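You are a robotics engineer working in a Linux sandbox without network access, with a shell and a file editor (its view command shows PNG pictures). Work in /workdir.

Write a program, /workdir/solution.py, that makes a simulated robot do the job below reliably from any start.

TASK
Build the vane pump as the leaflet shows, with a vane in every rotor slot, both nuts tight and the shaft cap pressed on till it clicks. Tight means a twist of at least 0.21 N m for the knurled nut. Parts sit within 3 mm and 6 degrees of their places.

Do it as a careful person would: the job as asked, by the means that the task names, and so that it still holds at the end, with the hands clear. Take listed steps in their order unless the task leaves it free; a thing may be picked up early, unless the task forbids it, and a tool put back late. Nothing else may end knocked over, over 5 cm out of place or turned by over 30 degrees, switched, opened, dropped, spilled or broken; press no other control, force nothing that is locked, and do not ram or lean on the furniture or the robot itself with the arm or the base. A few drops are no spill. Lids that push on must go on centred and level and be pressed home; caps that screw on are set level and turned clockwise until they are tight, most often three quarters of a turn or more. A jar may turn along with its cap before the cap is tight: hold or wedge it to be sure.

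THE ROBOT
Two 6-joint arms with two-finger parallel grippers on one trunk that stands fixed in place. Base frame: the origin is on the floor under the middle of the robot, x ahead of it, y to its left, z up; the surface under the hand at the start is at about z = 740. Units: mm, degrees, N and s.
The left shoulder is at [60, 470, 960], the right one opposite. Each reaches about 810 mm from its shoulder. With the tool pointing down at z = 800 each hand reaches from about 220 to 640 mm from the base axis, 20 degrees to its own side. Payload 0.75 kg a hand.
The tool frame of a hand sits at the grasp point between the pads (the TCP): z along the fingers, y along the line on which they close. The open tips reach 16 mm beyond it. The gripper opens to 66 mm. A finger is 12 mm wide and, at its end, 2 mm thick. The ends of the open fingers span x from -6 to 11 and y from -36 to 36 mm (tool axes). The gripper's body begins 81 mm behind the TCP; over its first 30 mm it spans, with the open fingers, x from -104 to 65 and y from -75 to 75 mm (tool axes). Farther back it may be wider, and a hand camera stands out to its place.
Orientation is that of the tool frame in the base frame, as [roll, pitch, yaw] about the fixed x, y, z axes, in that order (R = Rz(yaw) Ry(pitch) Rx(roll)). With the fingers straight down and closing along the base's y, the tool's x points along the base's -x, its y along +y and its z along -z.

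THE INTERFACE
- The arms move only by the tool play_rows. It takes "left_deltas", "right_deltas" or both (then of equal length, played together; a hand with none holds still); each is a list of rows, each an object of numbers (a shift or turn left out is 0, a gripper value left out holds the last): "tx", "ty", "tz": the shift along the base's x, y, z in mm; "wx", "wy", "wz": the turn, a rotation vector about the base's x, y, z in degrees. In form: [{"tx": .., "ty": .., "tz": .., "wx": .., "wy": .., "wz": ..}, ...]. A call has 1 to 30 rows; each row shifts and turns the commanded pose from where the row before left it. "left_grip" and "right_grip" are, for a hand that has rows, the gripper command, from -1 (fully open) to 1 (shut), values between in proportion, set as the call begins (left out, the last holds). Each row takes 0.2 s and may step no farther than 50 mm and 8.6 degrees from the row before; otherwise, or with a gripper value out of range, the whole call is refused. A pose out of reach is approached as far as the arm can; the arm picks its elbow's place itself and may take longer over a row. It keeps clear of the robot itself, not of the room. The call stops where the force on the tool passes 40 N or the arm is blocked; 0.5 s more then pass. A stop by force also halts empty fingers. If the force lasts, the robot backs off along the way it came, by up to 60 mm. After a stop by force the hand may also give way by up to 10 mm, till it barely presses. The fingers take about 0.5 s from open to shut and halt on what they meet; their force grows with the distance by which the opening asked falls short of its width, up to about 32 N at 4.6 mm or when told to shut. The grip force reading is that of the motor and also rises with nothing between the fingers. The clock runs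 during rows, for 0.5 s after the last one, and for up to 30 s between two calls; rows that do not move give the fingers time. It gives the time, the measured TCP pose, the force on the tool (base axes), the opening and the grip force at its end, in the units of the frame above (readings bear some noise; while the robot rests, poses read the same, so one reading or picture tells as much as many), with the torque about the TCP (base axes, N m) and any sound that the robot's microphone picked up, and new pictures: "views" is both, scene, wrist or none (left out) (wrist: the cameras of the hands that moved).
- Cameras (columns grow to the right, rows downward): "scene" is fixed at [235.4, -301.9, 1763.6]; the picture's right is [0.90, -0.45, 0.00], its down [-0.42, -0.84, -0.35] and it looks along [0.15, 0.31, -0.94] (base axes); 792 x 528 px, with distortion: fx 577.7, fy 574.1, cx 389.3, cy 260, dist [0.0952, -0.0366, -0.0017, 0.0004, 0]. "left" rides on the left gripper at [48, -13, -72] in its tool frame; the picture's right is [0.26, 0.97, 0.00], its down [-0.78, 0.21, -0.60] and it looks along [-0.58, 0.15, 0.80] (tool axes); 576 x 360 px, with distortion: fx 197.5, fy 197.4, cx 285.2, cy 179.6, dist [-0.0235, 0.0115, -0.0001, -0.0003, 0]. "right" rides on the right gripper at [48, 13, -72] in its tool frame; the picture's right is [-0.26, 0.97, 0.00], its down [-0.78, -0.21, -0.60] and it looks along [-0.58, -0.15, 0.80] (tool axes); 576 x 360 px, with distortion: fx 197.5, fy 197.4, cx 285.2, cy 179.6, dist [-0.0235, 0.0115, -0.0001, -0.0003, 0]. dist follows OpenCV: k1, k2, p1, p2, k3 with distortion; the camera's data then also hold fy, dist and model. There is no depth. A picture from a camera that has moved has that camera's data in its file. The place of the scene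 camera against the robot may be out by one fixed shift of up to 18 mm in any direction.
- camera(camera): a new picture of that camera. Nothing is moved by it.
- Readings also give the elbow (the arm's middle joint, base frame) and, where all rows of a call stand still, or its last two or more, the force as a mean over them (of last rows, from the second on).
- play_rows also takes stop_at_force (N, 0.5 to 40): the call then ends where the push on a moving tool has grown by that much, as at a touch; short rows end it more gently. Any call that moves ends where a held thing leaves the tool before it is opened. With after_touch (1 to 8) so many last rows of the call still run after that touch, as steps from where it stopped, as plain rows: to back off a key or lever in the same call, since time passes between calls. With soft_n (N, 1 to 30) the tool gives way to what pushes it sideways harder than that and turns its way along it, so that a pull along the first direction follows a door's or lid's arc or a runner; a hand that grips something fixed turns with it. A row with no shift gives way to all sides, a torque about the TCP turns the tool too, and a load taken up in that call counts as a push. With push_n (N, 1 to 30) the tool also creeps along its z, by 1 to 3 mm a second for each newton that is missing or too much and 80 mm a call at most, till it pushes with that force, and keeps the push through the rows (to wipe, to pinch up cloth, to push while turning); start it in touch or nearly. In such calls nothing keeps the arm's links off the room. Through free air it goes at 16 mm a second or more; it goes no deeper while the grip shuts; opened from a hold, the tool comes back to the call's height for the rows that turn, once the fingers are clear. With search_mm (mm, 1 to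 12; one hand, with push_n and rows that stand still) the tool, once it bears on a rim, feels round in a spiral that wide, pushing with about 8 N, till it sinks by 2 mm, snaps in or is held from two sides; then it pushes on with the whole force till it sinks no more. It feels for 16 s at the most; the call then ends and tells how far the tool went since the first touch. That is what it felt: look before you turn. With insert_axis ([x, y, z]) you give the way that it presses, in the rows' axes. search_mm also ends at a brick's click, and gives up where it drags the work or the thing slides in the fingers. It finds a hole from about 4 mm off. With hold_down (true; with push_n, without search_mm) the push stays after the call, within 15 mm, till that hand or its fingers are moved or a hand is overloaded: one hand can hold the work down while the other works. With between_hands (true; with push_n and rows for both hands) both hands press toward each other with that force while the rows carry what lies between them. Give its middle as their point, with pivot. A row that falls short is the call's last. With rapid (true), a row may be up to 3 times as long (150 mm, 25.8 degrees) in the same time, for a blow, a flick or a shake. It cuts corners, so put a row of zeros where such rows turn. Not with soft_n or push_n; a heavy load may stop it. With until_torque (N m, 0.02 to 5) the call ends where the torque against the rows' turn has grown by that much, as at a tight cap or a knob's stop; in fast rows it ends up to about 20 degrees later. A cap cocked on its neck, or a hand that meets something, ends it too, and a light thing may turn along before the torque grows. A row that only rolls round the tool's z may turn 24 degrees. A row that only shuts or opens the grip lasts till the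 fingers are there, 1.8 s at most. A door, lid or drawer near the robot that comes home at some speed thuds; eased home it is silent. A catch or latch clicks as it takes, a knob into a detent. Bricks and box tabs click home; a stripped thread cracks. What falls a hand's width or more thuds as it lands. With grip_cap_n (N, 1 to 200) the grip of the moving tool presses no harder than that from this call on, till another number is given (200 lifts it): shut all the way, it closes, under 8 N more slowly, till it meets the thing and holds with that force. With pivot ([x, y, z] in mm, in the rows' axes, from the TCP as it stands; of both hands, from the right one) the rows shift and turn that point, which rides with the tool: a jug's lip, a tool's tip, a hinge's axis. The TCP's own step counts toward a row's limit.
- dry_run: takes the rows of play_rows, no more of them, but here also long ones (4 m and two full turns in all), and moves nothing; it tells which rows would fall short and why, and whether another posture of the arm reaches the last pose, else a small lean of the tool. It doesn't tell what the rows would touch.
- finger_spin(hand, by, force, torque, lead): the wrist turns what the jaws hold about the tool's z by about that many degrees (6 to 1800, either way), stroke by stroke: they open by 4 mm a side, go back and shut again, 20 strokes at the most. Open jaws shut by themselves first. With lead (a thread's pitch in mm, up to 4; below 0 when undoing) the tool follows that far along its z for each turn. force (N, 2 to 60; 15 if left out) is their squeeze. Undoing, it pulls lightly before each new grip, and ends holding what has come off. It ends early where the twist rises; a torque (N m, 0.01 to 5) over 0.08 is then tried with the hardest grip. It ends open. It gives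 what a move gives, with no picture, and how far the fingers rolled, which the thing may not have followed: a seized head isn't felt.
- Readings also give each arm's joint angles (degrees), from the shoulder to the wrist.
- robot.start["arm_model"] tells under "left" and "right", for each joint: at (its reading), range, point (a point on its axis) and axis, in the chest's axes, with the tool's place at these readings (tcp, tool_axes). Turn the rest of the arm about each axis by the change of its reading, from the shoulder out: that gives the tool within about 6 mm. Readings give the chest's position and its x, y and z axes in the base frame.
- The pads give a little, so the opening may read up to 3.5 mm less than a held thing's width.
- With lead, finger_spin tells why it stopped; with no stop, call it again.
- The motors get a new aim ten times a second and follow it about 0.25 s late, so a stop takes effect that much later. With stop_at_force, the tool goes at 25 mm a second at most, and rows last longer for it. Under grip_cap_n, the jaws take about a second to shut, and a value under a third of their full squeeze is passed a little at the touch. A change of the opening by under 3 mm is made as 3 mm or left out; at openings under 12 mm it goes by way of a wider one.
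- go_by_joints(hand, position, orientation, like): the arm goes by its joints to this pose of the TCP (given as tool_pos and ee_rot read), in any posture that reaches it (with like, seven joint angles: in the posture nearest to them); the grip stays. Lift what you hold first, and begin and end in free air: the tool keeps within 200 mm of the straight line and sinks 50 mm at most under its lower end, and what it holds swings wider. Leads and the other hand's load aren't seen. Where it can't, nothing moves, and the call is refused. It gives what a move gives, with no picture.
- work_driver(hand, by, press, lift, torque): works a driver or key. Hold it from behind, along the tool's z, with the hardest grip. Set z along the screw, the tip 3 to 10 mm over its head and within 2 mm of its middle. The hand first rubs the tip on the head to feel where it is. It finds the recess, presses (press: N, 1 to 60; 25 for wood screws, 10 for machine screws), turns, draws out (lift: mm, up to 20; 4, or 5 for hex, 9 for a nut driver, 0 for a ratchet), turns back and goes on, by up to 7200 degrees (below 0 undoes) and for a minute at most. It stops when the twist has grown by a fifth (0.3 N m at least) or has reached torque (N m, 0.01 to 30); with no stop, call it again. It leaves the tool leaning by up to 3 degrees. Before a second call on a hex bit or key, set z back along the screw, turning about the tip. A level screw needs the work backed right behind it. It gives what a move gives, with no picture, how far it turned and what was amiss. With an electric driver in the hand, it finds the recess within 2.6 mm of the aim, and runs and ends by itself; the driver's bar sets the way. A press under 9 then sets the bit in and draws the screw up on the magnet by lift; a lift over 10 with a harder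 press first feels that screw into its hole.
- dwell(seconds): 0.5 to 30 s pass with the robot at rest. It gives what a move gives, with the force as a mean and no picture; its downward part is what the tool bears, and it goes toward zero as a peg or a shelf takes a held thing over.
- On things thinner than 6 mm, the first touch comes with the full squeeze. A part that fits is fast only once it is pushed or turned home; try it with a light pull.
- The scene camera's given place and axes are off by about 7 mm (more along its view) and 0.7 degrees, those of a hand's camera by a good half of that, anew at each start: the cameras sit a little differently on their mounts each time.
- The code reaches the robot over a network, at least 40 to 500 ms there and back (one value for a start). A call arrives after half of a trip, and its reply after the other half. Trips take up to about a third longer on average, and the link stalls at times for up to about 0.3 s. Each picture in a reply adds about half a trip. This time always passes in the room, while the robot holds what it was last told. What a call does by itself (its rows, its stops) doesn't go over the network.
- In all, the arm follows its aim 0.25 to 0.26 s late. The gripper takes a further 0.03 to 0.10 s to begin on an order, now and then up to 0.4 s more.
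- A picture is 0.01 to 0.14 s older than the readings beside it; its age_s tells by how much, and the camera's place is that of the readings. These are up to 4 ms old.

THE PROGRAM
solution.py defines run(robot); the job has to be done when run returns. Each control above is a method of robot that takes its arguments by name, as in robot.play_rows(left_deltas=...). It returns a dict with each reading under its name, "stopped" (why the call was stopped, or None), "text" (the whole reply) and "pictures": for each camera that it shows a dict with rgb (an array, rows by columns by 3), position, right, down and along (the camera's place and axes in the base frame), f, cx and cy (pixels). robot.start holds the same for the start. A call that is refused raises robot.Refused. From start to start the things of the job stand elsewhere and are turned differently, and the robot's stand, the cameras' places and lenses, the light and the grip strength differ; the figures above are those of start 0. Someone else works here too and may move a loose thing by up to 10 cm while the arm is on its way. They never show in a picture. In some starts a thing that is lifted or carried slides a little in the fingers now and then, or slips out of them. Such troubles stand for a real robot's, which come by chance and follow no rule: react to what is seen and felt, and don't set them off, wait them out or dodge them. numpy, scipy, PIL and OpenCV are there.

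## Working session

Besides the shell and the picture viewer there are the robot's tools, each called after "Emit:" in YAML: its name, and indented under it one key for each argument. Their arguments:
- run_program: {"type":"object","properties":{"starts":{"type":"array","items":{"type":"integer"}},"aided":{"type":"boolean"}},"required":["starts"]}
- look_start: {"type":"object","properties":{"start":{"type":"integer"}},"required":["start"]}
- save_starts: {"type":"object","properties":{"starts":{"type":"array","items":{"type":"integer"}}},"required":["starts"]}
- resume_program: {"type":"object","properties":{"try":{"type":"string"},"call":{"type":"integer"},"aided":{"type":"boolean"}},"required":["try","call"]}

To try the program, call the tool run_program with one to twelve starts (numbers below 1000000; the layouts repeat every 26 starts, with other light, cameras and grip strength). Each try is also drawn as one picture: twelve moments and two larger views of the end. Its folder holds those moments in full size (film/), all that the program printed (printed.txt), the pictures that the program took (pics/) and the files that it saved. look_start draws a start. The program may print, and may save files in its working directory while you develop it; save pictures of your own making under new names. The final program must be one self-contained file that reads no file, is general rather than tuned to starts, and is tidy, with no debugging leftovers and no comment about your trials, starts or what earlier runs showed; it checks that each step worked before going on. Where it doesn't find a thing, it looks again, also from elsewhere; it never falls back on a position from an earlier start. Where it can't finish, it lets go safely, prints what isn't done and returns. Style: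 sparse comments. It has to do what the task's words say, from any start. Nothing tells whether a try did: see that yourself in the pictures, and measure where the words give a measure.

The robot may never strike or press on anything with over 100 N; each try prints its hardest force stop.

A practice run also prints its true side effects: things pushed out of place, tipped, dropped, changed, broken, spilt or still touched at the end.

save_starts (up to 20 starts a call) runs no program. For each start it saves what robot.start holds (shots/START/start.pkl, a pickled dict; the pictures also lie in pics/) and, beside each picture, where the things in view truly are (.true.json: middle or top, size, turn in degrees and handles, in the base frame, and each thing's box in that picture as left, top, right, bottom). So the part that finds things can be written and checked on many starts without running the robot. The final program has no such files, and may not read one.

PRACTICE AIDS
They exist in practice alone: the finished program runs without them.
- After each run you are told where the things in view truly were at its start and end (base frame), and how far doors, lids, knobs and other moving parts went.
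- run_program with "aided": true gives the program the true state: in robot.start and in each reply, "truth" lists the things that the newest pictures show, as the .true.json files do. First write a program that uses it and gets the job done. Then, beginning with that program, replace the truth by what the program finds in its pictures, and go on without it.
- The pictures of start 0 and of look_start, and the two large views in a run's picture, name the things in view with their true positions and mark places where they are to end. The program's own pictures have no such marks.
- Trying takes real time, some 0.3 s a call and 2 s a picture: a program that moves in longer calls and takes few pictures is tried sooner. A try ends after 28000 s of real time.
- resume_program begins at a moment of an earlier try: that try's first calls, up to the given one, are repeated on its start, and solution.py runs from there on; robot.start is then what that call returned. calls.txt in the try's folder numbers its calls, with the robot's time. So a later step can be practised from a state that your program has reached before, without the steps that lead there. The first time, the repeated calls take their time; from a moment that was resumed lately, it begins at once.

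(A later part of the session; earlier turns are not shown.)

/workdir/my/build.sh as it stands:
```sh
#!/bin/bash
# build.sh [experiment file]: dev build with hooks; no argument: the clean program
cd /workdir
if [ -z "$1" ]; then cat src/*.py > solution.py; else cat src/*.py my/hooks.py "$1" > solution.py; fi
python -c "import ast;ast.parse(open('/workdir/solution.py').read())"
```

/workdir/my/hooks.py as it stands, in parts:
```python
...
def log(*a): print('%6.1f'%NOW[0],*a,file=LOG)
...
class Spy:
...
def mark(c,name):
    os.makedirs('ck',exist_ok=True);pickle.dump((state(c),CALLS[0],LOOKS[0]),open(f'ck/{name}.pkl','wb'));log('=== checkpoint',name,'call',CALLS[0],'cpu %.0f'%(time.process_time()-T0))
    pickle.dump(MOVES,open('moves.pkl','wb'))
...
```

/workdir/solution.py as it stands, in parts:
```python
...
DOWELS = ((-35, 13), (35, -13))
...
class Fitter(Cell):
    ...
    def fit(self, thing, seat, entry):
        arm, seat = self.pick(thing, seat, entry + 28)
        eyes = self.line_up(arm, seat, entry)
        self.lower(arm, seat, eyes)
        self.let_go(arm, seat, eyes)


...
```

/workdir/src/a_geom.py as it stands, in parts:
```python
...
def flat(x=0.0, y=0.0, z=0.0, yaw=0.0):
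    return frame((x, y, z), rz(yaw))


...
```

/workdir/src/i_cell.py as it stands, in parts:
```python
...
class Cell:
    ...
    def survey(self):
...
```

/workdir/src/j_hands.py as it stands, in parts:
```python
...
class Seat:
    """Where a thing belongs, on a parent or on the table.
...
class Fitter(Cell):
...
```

```bash
cd /workdir; cat src/g_arm.py src/h_plan.py
```

```text
# ---------------------------------------------------------------- moving a soft arm

ROW_KEYS = ('tx', 'ty', 'tz', 'wx', 'wy', 'wz')
JOINT_PACE = np.array([3.6, 3.6, 4.5, 7.5, 6.5, 7.5])
GIVE = np.array([0.0, 0.22, 0.25, 2.0, 1.0, 0.0])


class Trouble(Exception):
    """A step did not work out."""


class Arm:
    """Aims each joint beyond its goal by its droop and its friction band, both learnt as it moves."""

    def __init__(self, cell, name):
        self.cell, self.name, self.hand = cell, name, cell.world.hands[name]
        self.command = self.aim = None
        self.load, self.weight, self.asked, self.phase = None, 0.0, OPEN, 0.0
        self.lag = np.array([[0, -1.1, -0.43, 0, 0, 0], [0.08, 0.92, 0.45, 0.2, 0.2, 0.2], [0, 3.6, 0, 0, 0, 0]]).T
        self.lag_cov = np.array([np.diag(d) ** 2 for d in [(0.03, 0.03, 0), (0.3, 0.12, 1), (0.2, 0.1, 0)] + [(0.06, 0.06, 0)] * 3])

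    def pose(self):
        return self.hand.pose()

    def take(self, reply):
        R = Rotation.from_euler('xyz', reply[self.name + '_ee_rot'], degrees=True).as_matrix()
        self.reading = frame(reply[self.name + '_tool_pos'], R)
        q = inverse(self.name, self.reading)
        if np.isnan(q).any():
            q = np.array(reply[self.name + '_joint angles'], float)[[0, 1, 3, 4, 5, 6]]
        self.hand.read(q, reply[self.name + '_opening'])

    def jump(self, goal):
        """Goes to a pose by the robot's own planner, which also makes the commanded pose known."""
        q = inverse(self.name, goal)
        euler = Rotation.from_matrix(goal[:3, :3]).as_euler('xyz', degrees=True)
        reply = self.cell.take(self.cell.robot.go_by_joints(
            hand=self.name, position=goal[:3, 3].tolist(), orientation=euler.tolist(), like=np.insert(q, 2, 0).tolist()))
        self.command, self.aim = (self.reading, self.hand.q) if reply['stopped'] else (goal, q)

    def stretch(self, q):
        return jacobian(self.name, q, xf(forward(self.name, q), (0, 0, -150)))[2, 1] / DEG / 1000 + 0.49

    def droop(self, q, push=0.0):
        """Aim minus angle at which the joints rest while the tool presses down with push."""
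        levers = jacobian(self.name, q, xf(forward(self.name, q), PINCH))[2] / DEG / 1000
        return self.lag[:, 0] + self.lag[:, 2] * self.stretch(q) + GIVE * levers * (self.weight - push)

    def play(self, aims, **options):
        rows, at = [], self.command
        for aim in aims:
            goal = forward(self.name, aim)
            d = delta(at, goal)
            n = int(max(norm(d[:3]) / 49, norm(d[3:]) / 8.5)) + 1
            rows += [dict(zip(ROW_KEYS, (d / n).tolist()))] * n
            at = goal
        for i in range(0, len(rows), 30):
            reply = self.cell.take(self.cell.robot.play_rows(**{self.name + '_deltas': rows[i:i + 30]}, **options))
            if reply['stopped']:
                self.command, self.aim = self.reading, self.hand.q
                return reply
        self.command, self.aim = at, aims[-1]
        return reply

    def follow(self, path, free=True, push=0.0, **options):
        """Moves through true joint angles; a move that meets nothing (free) teaches the lag."""
        start, band = self.hand.q, self.lag[:, 1]
        rest = start + self.droop(start, push)
        at, aim, way, run, aims = start, np.clip(self.aim, rest - band, rest + band), np.zeros(6), np.zeros(6), []
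        for q in np.array(path) - self.hand.error():
            moves = np.abs(q - at) > 0.03
            run = np.where(moves, np.abs(q - at) + run * (np.sign(q - at) == way), run)
            way = np.where(moves, np.sign(q - at), way)
            if not aims and np.abs(rest + way * band - aim)[moves].max(initial=0) > 0.3:
                aims.append(np.where(moves, rest + 0.8 * way * band, aim))
            aim, at = np.where(moves, q + self.droop(q, push) + way * band, aim), np.where(moves, q, at)
            aims.append(aim)
        reply = self.play(aims, **options)
        miss = at - self.hand.q
        self.lag_cov[1:3, 0, 0] += 0.0004 + (0.002 * norm((at - start)[:3])) ** 2
        if free and not reply['stopped'] and np.abs(miss).max() < 1.3:
            for j in np.flatnonzero((run > 0.8) | ((self.hand.q - start) * way > 0.25)):
                H, P = np.array([1, way[j], self.stretch(at)]), self.lag_cov[j]
                gain = P @ H / (H @ P @ H + (0.12, 0.13, 0.22, 0.22, 0.22, 0.25)[j] ** 2)
                self.lag[j] += gain * miss[j]
                P -= np.outer(gain, H @ P)
            self.lag[:, 1] = self.lag[:, 1].clip(0, (0.5, 1.8, 0.9, 0.6, 0.6, 0.6))
        return reply

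    def straight(self, goal, step=20.0, start=None):
        """Joint angles along the straight way to goal, or None where the arm can't follow it."""
        start = self.pose() if start is None else start
        d = delta(start, goal)
        n = int(max(norm(d[:3]) / step, norm(d[3:]) / 5)) + 1
        path = inverse(self.name, np.array([moved(start, d * k / n) for k in range(n + 1)]))
        with np.errstate(invalid='ignore'):
            fine = (path[1:] > LOWEST - (0, 0, 9, 3, 4, 3)).all() and (path[1:] < HIGHEST + 2).all()
        return path[1:] if fine and np.abs(np.diff(path, axis=0)).max() < 40 else None

    def line(self, goal, step=20.0, free=True, **options):
        path = self.straight(goal, step)
        if path is None:
            raise Trouble(f'the {self.name} hand cannot reach where it has to go')
        return self.follow(path, free, **options)

    def trim(self, goal, point=PINCH, across=0.6, height=1.5, tries=3):
        """Brings a point of the tool to where goal has it, with the lighter joints as far as they will do."""
        for _ in range(tries):
            pose, q = self.pose(), self.hand.joints()
            d = np.r_[xf(goal, point) - xf(pose, point), delta(pose, goal)[3:]]
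            if norm(d[:2]) < across and abs(d[2]) < height and norm(d[3:]) < 1.5:
                return True
            J = jacobian(self.name, q, xf(pose, point))
            weights = np.array([8, 8, 4 * across / height, 1, 1, 1])
            for first in (3, 2):
                dq = np.zeros(6)
                A = J[:, first:] * weights[:, None]
                dq[first:] = np.linalg.solve(A.T @ A + np.eye(6 - first) * 0.3, A.T @ (d * weights))
                left = d - J @ dq
                if norm(left[:2]) < 0.5 * across and abs(left[2]) < 0.8 * height and norm(left[3:]) < 1.3:
                    self.follow([q + dq])
                    break
            else:
                self.line(goal, 6)
        return False

    def sway(self, start, goal, point, radius, twist=0.0, pace=0.7, push=0.0):
        """Creeps from start to goal while the light joints take a point of the tool round in small circles."""
        d = delta(start, goal)
        n = int(np.clip(norm(d[:3]) / pace, 5, 20))
        path = inverse(self.name, np.array([moved(start, d * min(k / n, 1)) for k in range(1, n + 2)]))
        if np.isnan(path).any():
            raise Trouble(f'the {self.name} hand cannot reach where it has to go')
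        light, weights = [0, 3, 4, 5], np.array([1, 1, 0.1, 0.5, 0.5, 1.5])
        J = jacobian(self.name, path[0], xf(start, point))[:, light] * weights[:, None]
        self.phase += 2.4
        for k, a in enumerate(self.phase + 1.25 * np.arange(n)):
            want = np.array([radius * np.cos(a), radius * np.sin(a), 0, 0, 0, twist * np.sin(0.6 * a)]) * weights
            path[k, light] += np.linalg.solve(J.T @ J + 0.05 * np.eye(4), J.T @ want)
        return self.follow(path, False, push)

    def relax(self):
        """Sets each aim where its joint neither pushes nor pulls."""
        return self.play([self.hand.q + self.droop(self.hand.q)])

    def grip(self, opening, rows=3, **options):
        self.asked = opening
        reply = self.cell.take(self.cell.robot.play_rows(
            **{self.name + '_deltas': [{}] * rows, self.name + '_grip': float(np.clip(1 - opening / 33, -1, 1))}, **options))
        if reply['stopped']:
            self.command, self.aim = self.reading, self.hand.q
        return self.hand.opening



    def hold(self, thing):
        """Notes that the shut fingers have squared the thing up and carry it."""
        M = inv(self.pose()) @ thing.pose()
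        y = M[1, :3]
        if thing.kind.period == 180 or abs(y[2]) > 0.7:
            face = np.eye(3)[np.argmax(np.abs(y))] * np.sign(y[np.argmax(np.abs(y))])
        else:
            face = np.r_[y[:2] / norm(y[:2]), 0]
        M = frame(PINCH, turn(np.cross(M[:3, :3] @ face, (0, 1, 0)) / DEG)) @ frame(-PINCH) @ M
        M[1, 3] -= xf(M, thing.kind.middle)[1]
        thing.put(self.hand, M, pinch_doubt(M, 1.0, 2.5))
        self.load, self.weight = thing, thing.kind.weight
        self.lag_cov[1:3, 0, 0] += (0.1 * self.weight) ** 2

    def drop(self):
        self.lag_cov[1:3, 0, 0] += (0.1 * self.weight) ** 2
        self.load, self.weight = None, 0.0


def pinch_doubt(M, slide, pivot):
    """Covariance of a thing, at M in the tool, that may slide and pivot between the pads."""
    A = adjoint(inv(M) @ frame(PINCH))
    return A @ np.diag([slide, 0.3 * slide, slide, 0.35 * pivot, pivot, 0.35 * pivot]) ** 2 @ A.T
# ---------------------------------------------------------------- clearance, ways and grips

FAR = 30.0
TILTS = np.arange(-40, 66, 5)


class Body:
    """Solids and skin points of several shapes in one frame."""

    def __init__(self, placed=(), grow=0.0):
        self.solids = [s.at(M, grow) for shape, M in placed for s in shape.solids]
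        self.skin = np.vstack([np.zeros((0, 3))] + [xf(M, shape.skin) for shape, M in placed])
        self.grow = np.full(len(self.skin), grow)

    def __add__(self, other):
        both = Body()
        both.solids, both.skin = self.solids + other.solids, np.vstack([self.skin, other.skin])
        both.grow = np.r_[self.grow, other.grow]
        return both

    def clearance(self, poses, room):
        """How near this body comes to the table or to room, at each pose; FAR at the most."""
        R, p = poses[:, :3, :3], poses[:, :3, 3]
        skin = self.skin @ R.transpose(0, 2, 1) + p[:, None]
        gap = np.minimum(skin[..., 2].min(1) - TABLE, FAR)
        low, high = skin.min((0, 1)) - FAR - 15, skin.max((0, 1)) + FAR + 15
        keep = ((room.skin > low) & (room.skin < high)).all(1)
        points, grow = room.skin[keep], room.grow[keep]
        for s in self.solids:
            i, j = np.nonzero(cdist(R @ s.centre + p, points) < s.radius + FAR)
            np.minimum.at(gap, i, s.distance(np.einsum('nk,nkj->nj', points[j] - p[i], R[i])) - grow[j])
        flat_skin = skin.reshape(-1, 3)
        for s in room.solids:
            if norm(np.clip(s.centre, low, high) - s.centre) < s.radius:
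                i = np.flatnonzero(cdist(flat_skin, s.centre[None])[:, 0] < s.radius + FAR)
                np.minimum.at(gap, i // len(self.skin), s.distance(flat_skin[i]))
        return gap


def things_body(things):
    return Body([(t.kind.shape, t.pose()) for t in things])


def hand_body(opening, load=None, at=np.eye(4), grow=0.0):
    return Body([(hand_shape(round(opening)), at)] + ([(load.kind.shape, at @ load.M)] if load else []), grow)


def arm_body(arm, pose=None):
    """A hand with its load and forearm, and a margin, as something for the other hand to keep clear of."""
    pose = arm.pose() if pose is None else pose
    _, _, points = chain(arm.name, np.nan_to_num(inverse(arm.name, pose)))
    forearm = Shape().hull([p + c for p in points[2:4] for c in grid(*[(-36, 36)] * 3)])
    return hand_body(arm.hand.opening, arm.load, pose, 12) + Body([(forearm, np.eye(4))], 12)


def crowding(gap, least, ample):
    return np.where(gap < least, np.inf, np.maximum(1 - (gap - least) / (ample - least), 0) ** 2)


def grip_poses(kind):
    """The ways to grip a kind of thing, as tool poses in its frame, by like side, azimuth on it and tilt."""
    period = kind.period or 10
    azimuths = {SHAFT: range(0, 60, 10), ROTOR: (-10, 0, 10)}.get(kind, [0])
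    poses = np.array([[[tool((0, 0, 0), side + a, t) for t in TILTS] for a in azimuths] for side in range(0, 360, period)])
    lowest = (poses[..., 2, :3] @ np.array([(8.1, 0, 16.3), (-1.8, 0, 16.3)]).T).min(-1)
    poses[..., :3, 3] = -poses[..., :3, :3] @ PINCH
    poses[..., 2, 3] = kind.grip_height - lowest
    return poses


def wide_for(kind):
    return min(kind.width + 18, OPEN)


def loose_for(kind):
    return min(max(kind.width + 7, 13), OPEN)


def pose_costs(hand, poses, rise, room=None, shut=None, wide=None):
    """How awkward it is to work at each tool pose and at rise above it, with the fingers shut and wide."""
    shape, poses = poses.shape[:-2], poses.reshape(-1, 4, 4)
    above = poses + frame(UP * rise) - np.eye(4)
    q, q_above = inverse(hand, poses), inverse(hand, above)
    cost = np.maximum(strain(q), strain(q_above)) + 0.4 * (poses[:, 2, 2] + 1)
    cost += 0.1 * (np.nan_to_num(q[:, 5]) / 90) ** 2 + np.where(np.abs(q - q_above).max(1) < 60, 0, np.inf)
    if room is not None:
        for opening, at, least, ample in ((wide, poses, 0.3, 3), (shut, poses, 0.5, 5), (wide, above, 2, 12)):
            i = np.flatnonzero(cost < np.inf)
            if len(i):
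                cost[i] += 0.7 * crowding(hand_body(opening).clearance(at[i], room), least, ample)
    return cost.reshape(shape)


def joint_path(corners, pace=1.0):
    path = []
    for a, b in zip(corners, corners[1:]):
        n = int(np.max(np.abs(b - a) / JOINT_PACE / pace)) + 1
        path += [a + (b - a) * (k + 1) / n for k in range(n)]
    return path


def find_way(arm, goal, room):
    """Corners, in joint angles, of a clear way to goal; None if there is none."""
    a, b = arm.hand.joints(), inverse(arm.name, goal)
    if np.isnan(b).any():
        return None
    body = hand_body(max(arm.hand.opening, arm.asked), arm.load)
    ends = body.clearance(np.array([arm.pose(), goal]), room)

    def lifted(q, height, back=0):
        pose = forward(arm.name, q)
        inward = (shoulder(arm.name) - pose[:3, 3]) * (1, 1, 0)
        for more in (0, 15, 40):
            up = inverse(arm.name, shifted(pose, UP * height + inward / norm(inward) * (back + more)))
            if strain(up) < np.inf and np.abs(up - q).max() < 70:
                return up
        return q - (0, height / 10, 0, 0, 0, 0)

    home = inverse(arm.name, home_pose(arm.name))
    ways = [[a, b]]
    for height, back in ((25, 0), (55, 0), (40, 50), (90, 0), (90, 60), (140, 20), (60, 120), (160, 100)):
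        up_a, up_b = lifted(a, height, back), lifted(b, height, back)
        ways += [[a, up_a, b], [a, up_b, b], [a, up_a, up_b, b]]
    for height in (30, 70, 130):
        ways += [[a, lifted(a, height), home, lifted(b, height), b]]
    best = (-5.0, None)
    for corners in sorted(ways, key=lambda w: len(joint_path(w))):
        poses = np.array([forward(arm.name, q) for q in [a] + joint_path(corners, 0.4)])
        went = np.r_[0, np.cumsum(norm(np.diff(poses[:, :3, 3], axis=0), axis=1))]
        need = np.minimum(np.minimum(ends[0] + 0.2 * went, ends[1] + 0.2 * (went[-1] - went)) - 1, 20)
        spare = (body.clearance(poses, room) - need).min()
        if spare > 0:
            return corners
        best = max(best, (spare, corners), key=lambda c: c[0])
    return best[1]


def home_pose(hand):
    return tool((300, 400 * SIDES[hand], 1000), -15 * SIDES[hand], -5)


def viewpoints(hand, target, distances, elevations, aims=(11, 24)):
    """Tool poses from which the hand's camera has target clear of its fingers."""
    poses = []
    for azimuth, elevation, aim, distance in itertools.product(range(0, 360, 15), elevations, aims, distances):
        pose = tool((0, 0, 0), azimuth, 90 - elevation - aim)
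        eye = target - rz(azimuth) @ ry(elevation) @ (distance, 0, 0)
        poses.append(shifted(pose, eye - xf(pose, CAMERA[hand][:3, 3])))
    return np.array(poses)
```

```bash
cd /workdir; cat src/i_cell.py src/j_hands.py
```

```text
# ---------------------------------------------------------------- the robot in its room

TABLE_AREA = (225, 790, -600, 640)
LEANS = {RING: (9, 9), COVER: (9, 9), NUT: (2, 3), CAP: (2, 3)}
FIRM = (0.3, 0.15)
IN_PLACE = (0.2, 0.2, 0.05, 0.3, 0.3, 0.5)


class Cell:
    def __init__(self, robot):
        self.robot, self.world = robot, World()
        self.arms = {name: Arm(self, name) for name in SIDES}
        self.take(robot.start)
        self.base, self.tray, self.board, self.leaflet, self.ring, self.cover, self.cap, *self.nuts = (
            Thing(self.world, kind) for kind in (BASE, TRAY, BOARD, LEAFLET, RING, COVER, CAP, NUT, NUT))
        *self.pins, self.shaft, self.rotor = (Thing(self.world, kind) for kind, _ in TRAY_PLACES[:4])
        self.vanes = [Thing(self.world, VANE) for _ in range(6)]
        self.bronze, self.steel = (Thing(self.world, kind) for kind, _ in BOARD_PLACES)
        self.views = {}

    def take(self, reply):
        for arm in self.arms.values():
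            arm.take(reply)
        return reply

    def other(self, arm):
        return self.arms['left' if arm.name == 'right' else 'right']

    def room(self, *without):
        held = [arm.load for arm in self.arms.values()]
        return things_body([t for t in self.world.known() if t not in without and t not in held])

    def snap(self, *arms):
        reply = self.take(self.robot.play_rows(views='wrist', **{arm.name + '_deltas': [{}] for arm in arms}))
        return {arm: reply['pictures'].get(arm.name) or self.robot.camera(camera=arm.name)['pictures'][arm.name]
                for arm in arms}

    def look(self, arms, *focus, jolt=1.0):
        """Takes pictures with the hands' cameras and fits the things in focus, the loads and what lies near."""
        for t in self.world.things:
            t.score = t.size = 0.0
        loads = [arm.load for arm in self.arms.values() if arm.load]
        for load in loads:
            load.doubt(pinch_doubt(load.M, 0.2 * jolt, 0.6 * jolt))
        for arm, picture in self.snap(*arms).items():
            self.views[arm] = View(picture)
        for arm in arms:
            self.fit_view(arm, [t.root() for t in focus], loads)

    def fit_view(self, arm, focus, loads):
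        view, camera = self.views[arm], arm.hand.camera
        rays = {t: camera.pose()[:3, 3] - t.middle() for t in self.world.known()
                if t.root() is t and t is not self.leaflet and t not in focus + loads}
        near = [t for t, ray in rays.items() if norm(ray) < min(180 + t.kind.radius, 2.2 * ray[2])]
        for lead in focus + loads + near:
            if lead in loads and self.world.observe(view, camera, [lead], 0.5) is False:
                self.world.observe(view, camera, [lead], 0.45, more=pinch_doubt(lead.M, 3, 7))
            elif lead not in loads:
                self.world.observe(view, camera, self.world.group(lead), 0.62 if lead in near else 0.42)

    def travel(self, arm, goal, pace=1.0):
        """Takes a hand to goal by a clear way, sending the other one home if it is in that way."""
        other = self.other(arm)
        for last in (False, True):
            body = arm_body(other)
            free = hand_body(max(arm.hand.opening, arm.asked), arm.load).clearance(goal[None], body)[0] > 2
            corners = find_way(arm, goal, self.room() + body) if free else None
            if corners is not None:
                arm.follow(joint_path(corners, pace))
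                if norm(delta(arm.pose(), goal)[:3]) > 30:
                    raise Trouble(f'the {arm.name} hand was held up on its way')
                return
            corners = None if last else find_way(other, home_pose(other.name), self.room() + arm_body(arm))
            if corners is None:
                raise Trouble(f'the {arm.name} hand finds no clear way')
            other.follow(joint_path(corners))

    def calibrate(self, arm):
        done = 0
        for opening in (OPEN, 22, 44, 56, 32):
            arm.grip(opening, 4)
            done += self.world.calibrate(self.snap(arm)[arm], arm.hand)
            if done == 2:
                break
        arm.grip(OPEN)
        if not done:
            raise Trouble(f'the {arm.name} camera does not show its fingers')

    def seek(self, view, camera, thing, area=TABLE_AREA, least=0.5):
        kind = thing.kind
        lean = LEANS.get(kind, FIRM)
        level = BODY_TOP if kind is BASE else TABLE + 7 * (kind in (RING, COVER))
        found = self.world.find(view, camera, kind, [flat(z=level)], area, lean)
        if not found or found[0] < least:
            return False
        if kind in (BASE, BOARD, TRAY) and yaw_of(found[1]) > 0:
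            found = (found[0], found[1] @ flat(yaw=180), found[2] @ flat(yaw=180))
        self.world.enter(view, camera, thing, found, lean)
        contents = {TRAY: zip(self.pins + [self.shaft, self.rotor] + self.vanes, TRAY_PLACES),
                    BOARD: zip((self.bronze, self.steel), BOARD_PLACES)}
        for part, (_, M) in contents.get(kind, ()):
            part.put(thing, M, IN_PLACE)
        return True

    def inspect(self, arm, target, distance):
        """Brings a hand's camera to look down on target; False if it has no such view."""
        views = viewpoints(arm.name, target, (distance, distance + 40), (50, 65, 80), (14,))
        q = inverse(arm.name, views)
        cost = strain(q) + np.nan_to_num(np.abs(q - arm.hand.joints())).max(1) / 100 + 0.6 * views[:, 2, 2]
        order = np.argsort(cost)[:min((cost < np.inf).sum(), 30)]
        if len(order):
            cost[order] += 2 * crowding(hand_body(OPEN, arm.load).clearance(views[order], self.room()), 20, FAR)
        if not len(order) or cost[order].min() == np.inf:
            return False
        self.travel(arm, views[order[cost[order].argmin()]])
        return True

    def nearest(self, point):
        return self.arms['left' if point[1] > 0 else 'right']

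    def survey(self):
        for name, arm in self.arms.items():
            arm.jump(tool((230, 640 * SIDES[name], 1020), 42 * SIDES[name], -10))
        view = View(self.robot.camera(camera='scene')['pictures']['scene'])
        self.world.scene.put(None, view.pose, (12, 12, 13, 0.6, 0.6, 0.6))
        self.seek(view, self.world.scene, self.leaflet, (560, 900, -350, 350), 0.4)
        for thing in (self.tray, self.base, self.board, self.cover, self.ring, self.cap, *self.nuts):
            self.seek(view, self.world.scene, thing, least=0.55 if thing.kind in LEANS else 0.4)
        for arm in self.arms.values():
            arm.follow(joint_path([arm.hand.joints(), inverse(arm.name, home_pose(arm.name))]))
            self.calibrate(arm)
        for thing in (self.board, self.base, self.tray):
            arm = self.nearest(thing.middle())
            self.inspect(arm, thing.middle(), 230)
            self.look([arm], thing)


# ---------------------------------------------------------------- picking and fitting

class Seat:
    """Where a thing belongs, on a parent or on the table.

    entries are the heights above it at which the thing meets something; it is let go at the height end."""

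    def __init__(self, parent, M, entries=(0,), end=0.0):
        self.parent, self.M, self.entries, self.end = parent, M, entries, end

    def pose(self, height=0.0):
        return (self.parent.pose() if self.parent else np.eye(4)) @ raised(self.M, height)

    def turned(self, M):
        return Seat(self.parent, self.M @ M, self.entries, self.end)

    def offset(self, thing):
        return local_delta(self.pose(), thing.pose())


def approach_way(pose):
    """The direction nearest to straight up that keeps a thing midway between the fingers."""
    way = UP - pose[:3, 1] * pose[2, 1]
    return way / norm(way)


def pairing(pick, place):
    """Cost of each grip at the pick, with the best like side for it at the place."""
    return pick + place.min(-3, keepdims=True) + np.maximum(10 - TILTS, 0) / 60


class Fitter(Cell):
    def pick_costs(self, arm, thing, pose, grips):
        return pose_costs(arm.name, pose @ grips, 45, self.room(thing), thing.kind.width, wide_for(thing.kind))

    def place_costs(self, arm, thing, seat, grips):
        return pose_costs(arm.name, seat.pose(seat.end) @ grips, seat.entries[0] - seat.end + 28, self.room(thing),
                          thing.kind.width - 1, loose_for(thing.kind))

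    def plan(self, thing, seat, pose=None, former=None):
        """How a thing is best taken from pose to its seat: cost, arm, grip, and the seat turned to suit."""
        grips, best = grip_poses(thing.kind), (np.inf, None, None, None)
        for arm in self.arms.values():
            pick = self.pick_costs(arm, thing, thing.pose() if pose is None else pose, grips)
            if pick.min() < np.inf:
                place = self.place_costs(arm, thing, seat, grips)
                cost = pairing(pick, place)
                if former and former[1] is arm:
                    cost -= 0.3 * (np.abs(grips - former[2]).max((-2, -1)) < 1e-6)
                i = np.unravel_index(cost.argmin(), cost.shape)
                if cost[i] < best[0]:
                    side = place[:, i[1], i[2]].argmin()
                    best = cost[i], arm, grips[i], seat.turned(grips[side, i[1], i[2]] @ inv(grips[i]))
        return best

    def layover(self, thing, seat):
        """A free spot on the table at which to change the grip, and the cost of going by it."""
        kind, room = thing.kind, self.room(thing)
        points = np.array(grid(range(240, 601, 40), range(-400, 401, 40), [TABLE]), float)
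        gaps = np.min([s.distance(points + UP * 8) for s in room.solids], 0)
        spots = np.array([flat(*p, yaw) for p in points[gaps > kind.radius + 22] for yaw in range(0, kind.period or 1, 20)])
        grips, legs = grip_poses(kind), np.full((2, len(spots)), np.inf)
        for arm in self.arms.values():
            there = pose_costs(arm.name, spots[:, None, None, None] @ grips, 45)
            legs[0] = np.minimum(legs[0], pairing(self.pick_costs(arm, thing, thing.pose(), grips), there).min((1, 2, 3)))
            legs[1] = np.minimum(legs[1], pairing(there, self.place_costs(arm, thing, seat, grips)).min((1, 2, 3)))
        best = (np.inf, None)
        for i in np.argsort(legs.sum(0) + norm(spots[:, :3, 3] - thing.middle(), axis=1) / 2000)[:25:2]:
            spot = Seat(None, spots[i])
            cost = self.plan(thing, spot)[0] + self.plan(thing, seat, spots[i])[0]
            best = min(best, (cost, spot), key=lambda b: b[0])
        return best

    def over(self, thing, grip, height):
        pose = thing.pose() @ grip
        return shifted(pose, approach_way(pose) * height)

    def pick(self, thing, seat):
        """Picks a thing up for its seat: the arm, and the seat turned to suit the grip."""
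        kind, plan, root = thing.kind, None, thing.root()
        clear = kind.height - kind.grip_height + 6
        for _ in range(4):
            former, plan = plan, self.plan(thing, seat, former=plan)
            _, arm, grip, turned = plan
            if not arm:
                raise Trouble(f'no hand can take the {kind.name} to its place')
            back = self.over(thing, grip, clear + 10) @ flat(8, 0, -35)
            if former and former[1] is arm and norm(delta(arm.pose(), back)) < 25:
                break
            self.travel(arm, back)
            root.doubt(lying_doubt(root.pose(), 3, *LEANS.get(kind, (0, 0)), 1.5 * bool(root.kind.period)) / 2)
            self.look([arm], thing)
            if thing.score < 0.4:
                raise Trouble(f'the {kind.name} is not where it was')
        arm.grip(wide_for(kind), 2)
        arm.line(self.over(thing, grip, clear), 10)
        self.look([arm], thing)
        arm.trim(self.over(thing, grip, clear), across=1.5, height=4, tries=2)
        arm.line(self.over(thing, grip, 1.5), 6)
        self.look([arm], thing)
        arm.trim(self.over(thing, grip, 0.5), across=1.3, height=1.5)
        if not -3.8 < arm.grip(0, 4) - kind.width < 1.8:
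            raise Trouble(f'the fingers missed the {kind.name}')
        arm.hold(thing)
        self.look([arm])
        arm.line(raised(arm.pose(), 40), 8)
        self.look([arm])
        return arm, turned

    def watch(self, worker, target, poses):
        """Brings the other hand's camera to where it sees target from another side than the worker's does."""
        arm = self.other(worker)
        views = np.r_[arm.pose()[None], viewpoints(arm.name, target, (135, 175, 230), (12, 25, 40, 55))]
        eyes = views[:, :3, 3] + views[:, :3, :3] @ CAMERA[arm.name][:3, 3]
        rays = (eyes - target) / norm(eyes - target, axis=1)[:, None]
        own = xf(poses[0], CAMERA[worker.name][:3, 3]) - target
        q = inverse(arm.name, views)
        cost = (strain(q) + 1.5 * (rays[:, :2] @ own[:2] / norm(own[:2])) ** 2 + norm(eyes - target, axis=1) / 150
                + 0.8 * (rays[:, 2] - 0.45) ** 2 + np.nan_to_num(np.abs(q - arm.hand.joints())).max(1) / 500)
        C = xf(inv(arm.hand.camera.pose()), target)
        cost[0] += -0.25 if abs(C[0]) < 0.7 * C[2] and -0.6 * C[2] < C[1] < 0.15 * C[2] else np.inf
        busy = sum((arm_body(worker, pose) for pose in poses), self.room())
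        screens = hand_body(worker.hand.opening, None, poses[0]).solids + self.room().solids
        r = min(worker.load.kind.high[0], 20) if worker.load else 10
        marks = target + np.array(grid((-r, r), (-r, r), (3, 15)))
        order = np.argsort(cost)[:min((cost < np.inf).sum(), 150)]
        cost[order] += 2 * crowding(hand_body(arm.hand.opening).clearance(views[order], busy), 8, 25)
        cost[order] += [2 * hidden(screens, eyes[i], marks).mean() for i in order]
        for i in sorted(order, key=lambda i: cost[i])[:4]:
            corners = find_way(arm, views[i], self.room() + arm_body(worker)) if cost[i] < np.inf else None
            if corners is not None:
                if i:
                    arm.follow(joint_path(corners))
                return [worker, arm]
        return [worker]

    def above(self, arm, seat, height):
        """Tool pose that has the load at a height above its seat."""
        return seat.pose(height) @ inv(arm.load.M)

    def aim_at(self, arm, seat, height, eyes, tries=3):
        for _ in range(tries):
            off = seat.offset(arm.load)
            if norm(off[:2]) < 0.7 and norm(off[3:]) < 1.3 and abs(off[2] - height) < 2:
                break
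            arm.trim(self.above(arm, seat, height), arm.load.M[:3, 3], 0.7, 2, 2)
            self.look(eyes, self.base)

    def line_up(self, arm, seat):
        """Brings the load to above where it enters, and returns the hands that watch it."""
        entry = seat.entries[0]
        self.travel(arm, self.above(arm, seat, entry + 28))
        self.look([arm], self.base)
        eyes = self.watch(arm, seat.pose(entry)[:3, 3], [self.above(arm, seat, h) for h in (entry + 3, seat.end, entry + 40)])
        self.look(eyes, self.base)
        arm.line(self.above(arm, seat, entry + 11), 8)
        self.look(eyes, self.base)
        arm.line(self.above(arm, seat, entry + 4), 3)
        self.look(eyes, self.base)
        self.aim_at(arm, seat, entry + 3, eyes)
        return eyes

    def lower(self, arm, seat, eyes):
        """Works the load down to where it is let go."""
        thing, stalls, tries = arm.load, 0, 0
        while tries < 6:
            height = seat.offset(thing)[2]
            if height < seat.end + (1.8 if stalls else 1.0):
                return True
            ahead = max([e for e in seat.entries if e < height + 4], default=-np.inf)
            step = 4.5 if height < ahead + 4 else min(max(height - ahead - 2, 4.5), 12)
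            goal = max(height - step, seat.end - 1.5)
            arm.sway(self.above(arm, seat, height), self.above(arm, seat, goal), thing.M[:3, 3],
                     0.8 + 0.5 * stalls, 0.6 * stalls * bool(thing.kind.period), step / 6.5)
            self.look(eyes, self.base, jolt=3)
            off = seat.offset(thing)
            log('   off', S(off), 'goal %.1f' % goal)
            stalls = stalls + 1 if height - off[2] < 1.2 else 0
            if stalls > 2 or norm(off[3:5]) > 3:
                arm.line(self.above(arm, seat, off[2] + 5), 3, free=False)
                self.look(eyes, self.base, jolt=3)
                self.aim_at(arm, seat, off[2] + 4, eyes)
                stalls, tries = 0, tries + 1
        return False

    def let_go(self, arm, seat, eyes):
        thing = arm.load
        height = seat.offset(thing)[2]
        arm.drop()
        arm.relax()
        arm.grip(loose_for(thing.kind))
        thing.put(seat.parent, raised(seat.M, height / 3), (0.3, 0.3, 0.5 + abs(height) / 2, 0.5, 0.5, 1.5 * bool(thing.kind.period)))
        arm.line(raised(arm.pose(), thing.kind.height - thing.kind.grip_height + 25), 8)
        self.look(eyes, self.base, thing)
        log('   seated', S(seat.offset(thing)))

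    def set_down(self, arm, spot):
        thing = arm.load
        self.travel(arm, self.above(arm, spot, 35))
        self.look([arm])
        for height in (8, 3, -2, -4):
            arm.line(self.above(arm, spot, height), 4, free=height > 5)
            if height < 0 and spot.offset(thing)[2] > height + 3:
                break
        pose = thing.pose()
        arm.drop()
        arm.relax()
        arm.grip(wide_for(thing.kind))
        thing.put(None, flat(*pose[:2, 3], TABLE, yaw_of(pose)), (3, 3, *FIRM, FIRM[1], 3 * bool(thing.kind.period)))
        arm.line(raised(arm.pose(), thing.kind.height + 25), 8)
        self.look([arm], thing)

    def fit(self, thing, seat):
        cost = self.plan(thing, seat)[0]
        if cost > 1.2 and thing.kind not in (PIN, SHAFT, VANE):
            detour, spot = self.layover(thing, seat)
            log('direct %.1f detour %.1f' % (cost, detour))
            if detour + 0.5 < cost:
                self.set_down(*self.pick(thing, spot))
        arm, seat = self.pick(thing, seat)
        eyes = self.line_up(arm, seat)
        self.lower(arm, seat, eyes)
        self.let_go(arm, seat, eyes)
```

```bash
cd /workdir; for f in hooks dev tools ideal x1 crop mo; do echo "#### $f"; cat my/$f.py; done; echo '#### pl'; cat /tmp/w/pl.py
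```

```text
#### hooks
# dev instrumentation, appended after the sources
exec(open('/workdir/my/tools.py').read())
import traceback,copy
LOG=open('log.txt','w',buffering=1)
def S(v,n=1): return '['+' '.join(('%.*f'%(n,x)).replace('-0.0','0').replace('.0','') if n==1 else '%.*f'%(n,x) for x in v)+']'
def log(*a): print('%6.1f'%NOW[0],*a,file=LOG)
NOW=[0.];CALLS=[0];LOOKS=[0];TRUTH=[None];MOVES=[];T0=time.process_time()
class Spy:
    def __init__(s,robot): s._r=robot;s.start=robot.start;s.Refused=robot.Refused
    def __getattr__(s,name):
        f=getattr(s._r,name)
        def call(**k):
            r=f(**k);CALLS[0]+=1;NOW[0]=r.get('time',NOW[0])
            if r.get('truth'): TRUTH[0]=r['truth']
            if r.get('stopped'): log('STOPPED',name,r['stopped'])
            for l in r.get('text','').split('\n'):
                if any(w in l.lower() for w in ('sound','heard','click','thud','crack','slip','left the tool','microphone')): log('TEXT',l[:200])
            return r
        return call
_follow=Arm.follow
def follow(s,path,free=True,**o):
    q0=s.hand.q.copy();a0=s.aim.copy();err=s.hand.error().copy();lag=s.lag.copy();r=_follow(s,path,free,**o)
    goal=forward(s.name,np.array(path[-1]));d=delta(goal,forward(s.name,s.hand.q+err))
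    MOVES.append((s.name,free,s.weight,q0,a0,np.array(path)-err,s.aim.copy(),s.hand.q.copy(),lag,r['stopped']))
    log(' mv',s.name[0],len(path),('' if free else 'c')+(' p%g'%o['push'] if o.get('push') else ''),S(goal[:3,3],0),'miss',S(d[:3]),'%.1f'%norm(d[3:]),'Fz %.0f'%r[s.name+'_force'][2])
    return r
Arm.follow=follow
_grip=Arm.grip
def grip(s,w,*a,**k):
    p=s.pose();r=_grip(s,w,*a,**k);log(' grip',s.name[0],w,'->',r,S(delta(p,s.pose())[:3]));return r
Arm.grip=grip
_snap=Cell.snap
def snap(c,*arms):
    r=_snap(c,*arms);c._pics=r;return r
Cell.snap=snap
def nm(t): return t.kind.name.split()[-1 if t.kind in (PIN,BASE,RING) else 0][:6]
def draw(c,arm,name,text=''):
    v=c.views[arm];w=c.world;cam=arm.hand.camera
    S=w.sights(v,cam,[t for t in w.known() if t is not c.leaflet])
    im=overlay(v,[si.project(w.relative(cam,t)[0])[0] for t,si in S.items()],size=1152,centre=v.size/2,half=288,dot=3,gamma=.75)[216:936]
    cv2.putText(im,name+' '+text,(4,20),0,.7,(0,0,0),4);cv2.putText(im,name+' '+text,(4,20),0,.7,(255,255,255),1)
    os.makedirs('ov',exist_ok=True);cv2.imwrite(f'ov/{name}.jpg',im[:,:,::-1],[1,88])
def state(c):
    r,v,p=c.robot,c.views,getattr(c,'_pics',None);c.robot,c.views,c._pics=None,{},None
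    try: return dumps(c)
    finally: c.robot,c.views,c._pics=r,v,p
import io
class _P(pickle.Pickler):
    def persistent_id(s,o):
        if isinstance(o,Kind): return 'K'+o.name
        if isinstance(o,type) and o.__name__ in globals() and globals()[o.__name__] is o and o.__name__ not in ('Rotation',): return 'C'+o.__name__
    def reducer_override(s,o):
        if type(o).__name__ in globals() and globals()[type(o).__name__] is type(o) and not isinstance(o,(type,Kind)) and hasattr(o,'__dict__'): return (object.__new__,(type(o),),o.__dict__)
        return NotImplemented
class _U(pickle.Unpickler):
    def persistent_load(s,i):
        return globals()[i[1:]] if i[0]=='C' else [k for k in globals().values() if isinstance(k,Kind) and k.name==i[1:]][0]
def dumps(o):
    f=io.BytesIO();_P(f).dump(o);return f.getvalue()
def loads(b): return _U(io.BytesIO(b)).load()
_fit=Cell.fit_view
def fit_view(c,arm,*a,**k):
    if not getattr(c,'_fresh',0): return _fit(c,arm,*a,**k)
    p=arm.pose();r=_fit(c,arm,*a,**k)
    c._note.append(f'{arm.name[0]}{S(delta(p,arm.pose())[:3])}');return r
Cell.fit_view=fit_view
_look=Cell.look
def look(c,arms,*focus,**k):
    LOOKS[0]+=1;n=LOOKS[0];c._note=[];c._fresh=0;st=state(c);c._fresh=1;t0=time.process_time()
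    seen=_look(c,arms,*focus,**k);c._fresh=0
    os.makedirs('st',exist_ok=True)
    pickle.dump((st,{a.name:({**p,'rgb':cv2.imencode('.png',p['rgb'])[1]},a.hand.q,a.hand.opening) for a,p in c._pics.items()},TRUTH[0],[c.world.things.index(t) for t in focus]),open(f'st/{n:03d}.pkl','wb'))
    show=list(dict.fromkeys([t.root() for t in focus]+list(focus)+[a.load for a in c.arms.values() if a.load]))
    log('look',n,' '.join(c._note),' '.join('%s:%.2f/%d'%(nm(t),t.score,t.size) for t in show),*['held %s t%.1f inB %s'%(S(a.load.M[:3,3]),tilt_of(a.load.pose()),S(local_delta(c.base.pose(),a.load.pose())[[0,1,2,5]])) for a in c.arms.values() if a.load])
    for a in arms: draw(c,a,f'{n:03d}{a.name[0]}')
    return seen
Cell.look=look
def mark(c,name):
    os.makedirs('ck',exist_ok=True);pickle.dump((state(c),CALLS[0],LOOKS[0]),open(f'ck/{name}.pkl','wb'));log('=== checkpoint',name,'call',CALLS[0],'cpu %.0f'%(time.process_time()-T0))
    pickle.dump(MOVES,open('moves.pkl','wb'))
def restore(path,robot):
    st,CALLS[0],LOOKS[0]=pickle.load(open(path,'rb'));c=loads(st);c.robot=robot;return c
#### dev
import glob,pickle,json,sys,time,os
for _f in sorted(glob.glob('/workdir/src/*.py')): exec(compile(open(_f).read(),_f,'exec'))
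exec(open('/workdir/my/tools.py').read())
#### tools
import glob,pickle,json,sys,time,os
np.set_printoptions(precision=2,suppress=True,linewidth=200)
def save(name,ims,cols=1):
    h=max(i.shape[0] for i in ims);w=max(i.shape[1] for i in ims)
    ims=[cv2.copyMakeBorder(np.ascontiguousarray(i),0,h-i.shape[0],0,w-i.shape[1],0) for i in ims]
    while len(ims)%cols: ims.append(np.zeros_like(ims[0]))
    cv2.imwrite(name,np.vstack([np.hstack(ims[i:i+cols]) for i in range(0,len(ims),cols)])[:,:,::-1])
def overlay(v,sets,size=480,centre=None,half=None,flip=True,text='',gamma=.8,dot=4):
    allp=np.vstack([s for s in sets if len(s)]+[np.zeros((0,2))])
    if centre is None: centre=(allp.max(0)+allp.min(0))/2 if len(allp) else v.size/2
    if half is None: half=max((allp.max(0)-allp.min(0)).max()/2+10,25) if len(allp) else 280
    sc=size/2/half*(-1 if flip else 1)
    A=np.array([[sc,0,size/2-sc*centre[0]],[0,sc,size/2-sc*centre[1]]])
    im=cv2.warpAffine((255*(v.rgb/255.)**gamma).astype(np.uint8),A,(size,size),flags=cv2.INTER_CUBIC)
    for s,col in zip(sets,[(255,0,255),(255,255,0),(0,255,255),(255,0,0),(255,128,0)]*9):
        for u in s: cv2.circle(im,tuple(((A@[u[0],u[1],1])*4).round().clip(-9999,19999).astype(int).tolist()),dot,col,-1,cv2.LINE_AA,2)
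    for k,t in enumerate(text.split('\n')):
        cv2.putText(im,t,(3,14+15*k),0,.45,(0,0,0),3);cv2.putText(im,t,(3,14+15*k),0,.45,(255,255,255),1)
    return im
def rect(v,M,z,ext=(-60,60,-40,40),sc=8,gamma=.8):
    x,y=np.meshgrid(np.arange(ext[0],ext[1],1/sc),np.arange(ext[3],ext[2],-1/sc))
    uv=v.pixels(xf(M,np.stack([x,y,x*0+z],-1))).astype(np.float32)
    im=cv2.remap((255*(v.rgb/255.)**gamma).astype(np.uint8),uv[...,0],uv[...,1],cv2.INTER_CUBIC)
    for X in range(int(np.ceil(ext[0]/10)*10),ext[1],10):
        for Y in range(int(np.ceil(ext[2]/10)*10),ext[3],10):
            cv2.circle(im,(int((X-ext[0])*sc),int((ext[3]-Y)*sc)),3 if X==Y==0 else 1,(255,0,0),-1)
    return im
def loadpic(path):
    p=json.load(open(path+'.json'));p['rgb']=cv2.imread(path+'.png')[:,:,::-1].copy();return p
def total(VM,shape,sp=.7):
    t=0;w=0
    for v,M,*scr in VM:
        s=Sight.of(v,shape,M,*scr,most=900)
        if len(s.P)>5: t+=s.score(M,sp)*s.size;w+=s.size
    return t/w
def bundle(VM,make,p,steps,iters=3,cov=np.eye(6)*100):
    for it in range(iters):
        for k,st in steps.items():
            st=st/(1+it*.7);c=p[k];xs=np.arange(-3,4)*st
            sc=[total(VM,make(**{**p,k:c+x})) for x in xs]
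            p[k]=round(float(c+xs[int(np.argmax(sc))]),2)
        if cov is not None:
            sh=make(**p);VM[:]=[(v,Sight.of(v,sh,M,*scr,most=900).settle(M,M,cov,(2,1.5,1.2,1,1)),*scr) for v,M,*scr in VM]
        print(round(total(VM,make(**p)),3),p,flush=True)
    return p
def truth(s):
    out={}
    for f in glob.glob(f'/workdir/shots/{s%26}/pics/*.true.json'):
        d=json.load(open(f));d=d if isinstance(d,list) else d.get('things',d)
        for t in d: out[(t['name'],tuple(t['centre']))]=t
    return list(out.values())
#### ideal
# a Cell with things at their true places (exec after dev.py and hooks.py)
def ideal(s,cls=None):
    st=pickle.load(open(f'/workdir/shots/{s}/start.pkl','rb'))
    class R: start=st
    c=(cls or Fitter)(R);T=truth(s)
    def of(n): return [t for t in T if t['name']==n]
    def put(t,d):
        t.put(None,flat(*d['centre'][:2],d['centre'][2]-t.kind.middle[2],d['yaw']),IN_PLACE)
    B=pickle.load(open('/workdir/my/bases.pkl','rb'))[s]
    c.base.put(None,flat(B[0],B[1],BODY_TOP,B[2]),IN_PLACE)
    sh=of('pump shaft')[0];M=flat(*sh['centre'][:2],TABLE,sh['yaw'])@flat(0,-39);c.tray.put(None,M,IN_PLACE)
    for t,(_,m) in zip(c.pins+[c.shaft,c.rotor]+c.vanes,TRAY_PLACES): t.put(c.tray,m,IN_PLACE)
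    b=of('bronze wear plate')[0];M=flat(*b['centre'][:2],TABLE,b['yaw'])@flat(-65,52);c.board.put(None,M,IN_PLACE)
    for t,(_,m) in zip((c.bronze,c.steel),BOARD_PLACES): t.put(c.board,m,IN_PLACE)
    for t,n,k in ((c.ring,'cam ring',0),(c.cover,'pump cover',0),(c.cap,'shaft cap',0),(c.nuts[0],'knurled nut',0),(c.nuts[1],'knurled nut',1)):
        if len(of(n))>k: put(t,of(n)[k])
    return c
#### x1
def run(robot):
    c=Fitter(Spy(robot));c.survey();mark(c,'survey')
    try:
        for n,t,seat,e in (('pin1',c.pins[1],flat(*DOWELS[1],-16),16),('pin0',c.pins[0],flat(*DOWELS[0],-16),16),('bronze',c.bronze,flat(),61.5),('shaft',c.shaft,flat(z=-22),30)):
            c.fit(t,seat,e);mark(c,n)
    except Exception: log(traceback.format_exc());mark(c,'fail')
#### crop
# crop.py run out cols names... : zoomed crops of overlays around the overlay dots' centre
import sys,cv2,numpy as np
d,cols=sys.argv[1],int(sys.argv[2]);ims=[]
for n in sys.argv[3:]:
    im=cv2.imread(f'/workdir/runs/{d}/ov/{n}.jpg');ims.append(cv2.resize(im,None,fx=.6,fy=.6,interpolation=cv2.INTER_AREA))
while len(ims)%cols: ims.append(ims[0]*0)
cv2.imwrite('/workdir/my/a.png',np.vstack([np.hstack(ims[i:i+cols]) for i in range(0,len(ims),cols)]))
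#### mo
import sys,cv2,numpy as np
# usage: mo.py out cols scale rot files...
out,cols,sc,rot=sys.argv[1],int(sys.argv[2]),float(sys.argv[3]),int(sys.argv[4])
ims=[]
for f in sys.argv[5:]:
    crop=None
    if ':' in f: f,c=f.split(':');crop=list(map(int,c.split(',')))
    im=cv2.imread(f)
    if crop: im=im[crop[1]:crop[3],crop[0]:crop[2]]
    if rot: im=im[::-1,::-1]
    im=cv2.resize(im,None,fx=sc,fy=sc,interpolation=cv2.INTER_CUBIC)
    cv2.putText(im,f.split('/')[-1][:-4],(4,16),0,.5,(0,255,255),1)
    ims.append(im)
h=max(i.shape[0] for i in ims);w=max(i.shape[1] for i in ims)
ims=[cv2.copyMakeBorder(i,0,h-i.shape[0],0,w-i.shape[1],0) for i in ims]
while len(ims)%cols: ims.append(np.zeros_like(ims[0]))
cv2.imwrite(out,np.vstack([np.hstack(ims[i:i+cols]) for i in range(0,len(ims),cols)]))
#### pl
exec(open('/workdir/my/dev.py').read())
exec(open('/workdir/my/hooks.py').read());exec(open('/workdir/my/ideal.py').read())
for s in map(int,sys.argv[1:]):
  c=ideal(s);o='%2d %s '%(s,S(c.base.M[:2,3],0));B=c.base;t0=time.time()
  for t,seat in ((c.pins[1],Seat(B,flat(*DOWELS[0],-12),(12,),6)),(c.pins[0],Seat(B,flat(*DOWELS[1],-12),(12,),6)),(c.bronze,Seat(B,flat(),(61.5,44))),(c.shaft,Seat(B,flat(z=-22),(30,22))),(c.rotor,Seat(B,flat(z=8),(64,22))),(c.ring,Seat(B,flat(z=8),(53.5,36,22))),(c.steel,Seat(B,flat(z=30),(42,31.5,14))),(c.cover,Seat(B,flat(z=38),(34,23.5,6)))):
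    cost,a,g,se=c.plan(t,seat)
    o+='%s %s%+d %.1f'%(nm(t)[:2],a.name[0],round(np.arcsin(-g[2,0])/DEG),cost) if a else nm(t)[:2]+' --'
    if cost>1.2 and t.kind not in (PIN,SHAFT):
        d,spot=c.layover(t,seat);o+=' (%.1f)'%d
    o+=' | ';t.put(c.base,seat.M,IN_PLACE)
  print(o,'%.0fs'%(time.time()-t0))
```

View /workdir/start0/pics/000_scene.png

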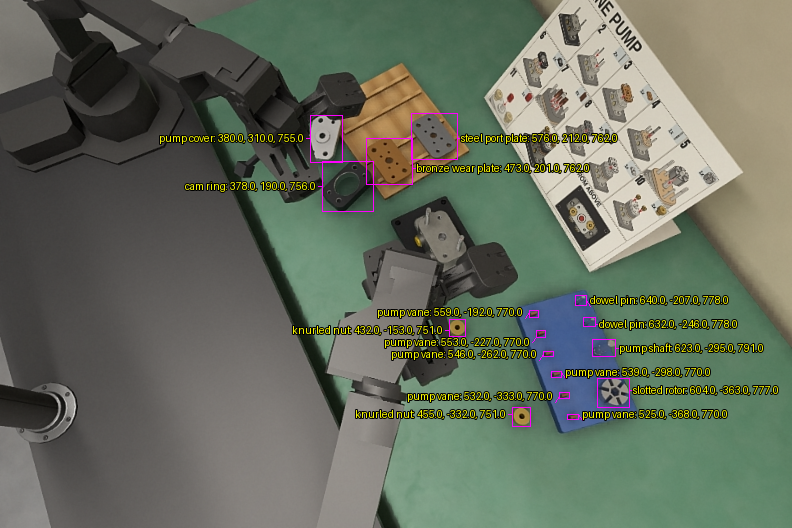

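```bash
cd /tmp/w; timeout 550 python pl.py 0 1 2 3 4 5; ls /workdir/runs | tail -5; ls /workdir/runs/014*/ck /workdir/runs/014*/
```

```text
 0 [481 0] pi r+35 0.2 | pi r+25 0.1 | br l+30 0.9 | sh r+25 0.1 | ro r+35 0.3 | ri l+30 0.4 | st l+35 0.9 | co l+30 0.7 |  1s
 1 [476 96] pi r+50 2.0 | pi r+35 0.2 | br l+10 0.7 | sh r+45 0.4 | ro r+60 0.8 | ri l+10 0.5 | st l+10 0.7 | co l+10 0.7 |  1s
 2 [530 50] pi r+50 2.2 | pi r+35 0.1 | br l+35 1.0 | sh r+45 0.4 | ro r+55 1.0 | ri l+35 0.9 | st l+35 1.0 | co l+40 1.1 |  1s
 3 [481 -9] pi r+35 0.3 | pi r+15 0.0 | br l+35 0.9 | sh r+25 0.1 | ro r+30 0.4 | ri l+25 1.9 (1.4) | st l+35 0.9 | co -- (inf) |  3s
 4 [528 -58] pi r+35 0.3 | pi r+20 0.0 | br -- (2.8) | sh r+25 0.1 | ro r+35 0.3 | ri r+50 0.9 | st -- (inf) | co -- (1.9) |  3s
 5 [479 102] pi r+50 2.7 | pi r+35 0.2 | br l+10 0.7 | sh r+45 0.5 | ro r+55 1.0 | ri l+5 0.2 | st l+10 0.7 | co -- (inf) |  1s
011_start3
012_start0
013_start0
014_start0
015_start0
/workdir/runs/014_start0/:
calls.txt
ck
film
film.png
log.txt
moves.pkl
ov
pics
printed.txt
solution.py
st

/workdir/runs/014_start0/ck:
bronze.pkl
pin0.pkl
pin1.pkl
shaft.pkl
survey.pkl
```

```bash
cd /workdir; cat > my/x1.py <<'E'
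def run(robot):
    c=Fitter(Spy(robot));c.survey();mark(c,'survey');B=c.base
    try:
        for n,t,seat in (('pin0',c.pins[1],Seat(B,flat(*DOWELS[0],-12),(12,),6)),('pin1',c.pins[0],Seat(B,flat(*DOWELS[1],-12),(12,),6)),('bronze',c.bronze,Seat(B,flat(),(61.5,44))),('shaft',c.shaft,Seat(B,flat(z=-22),(30,22),4))):
            c.fit(t,seat);mark(c,n)
    except Exception: log(traceback.format_exc());mark(c,'fail')
E
my/build.sh my/x1.py
```

```text
(no output)
```

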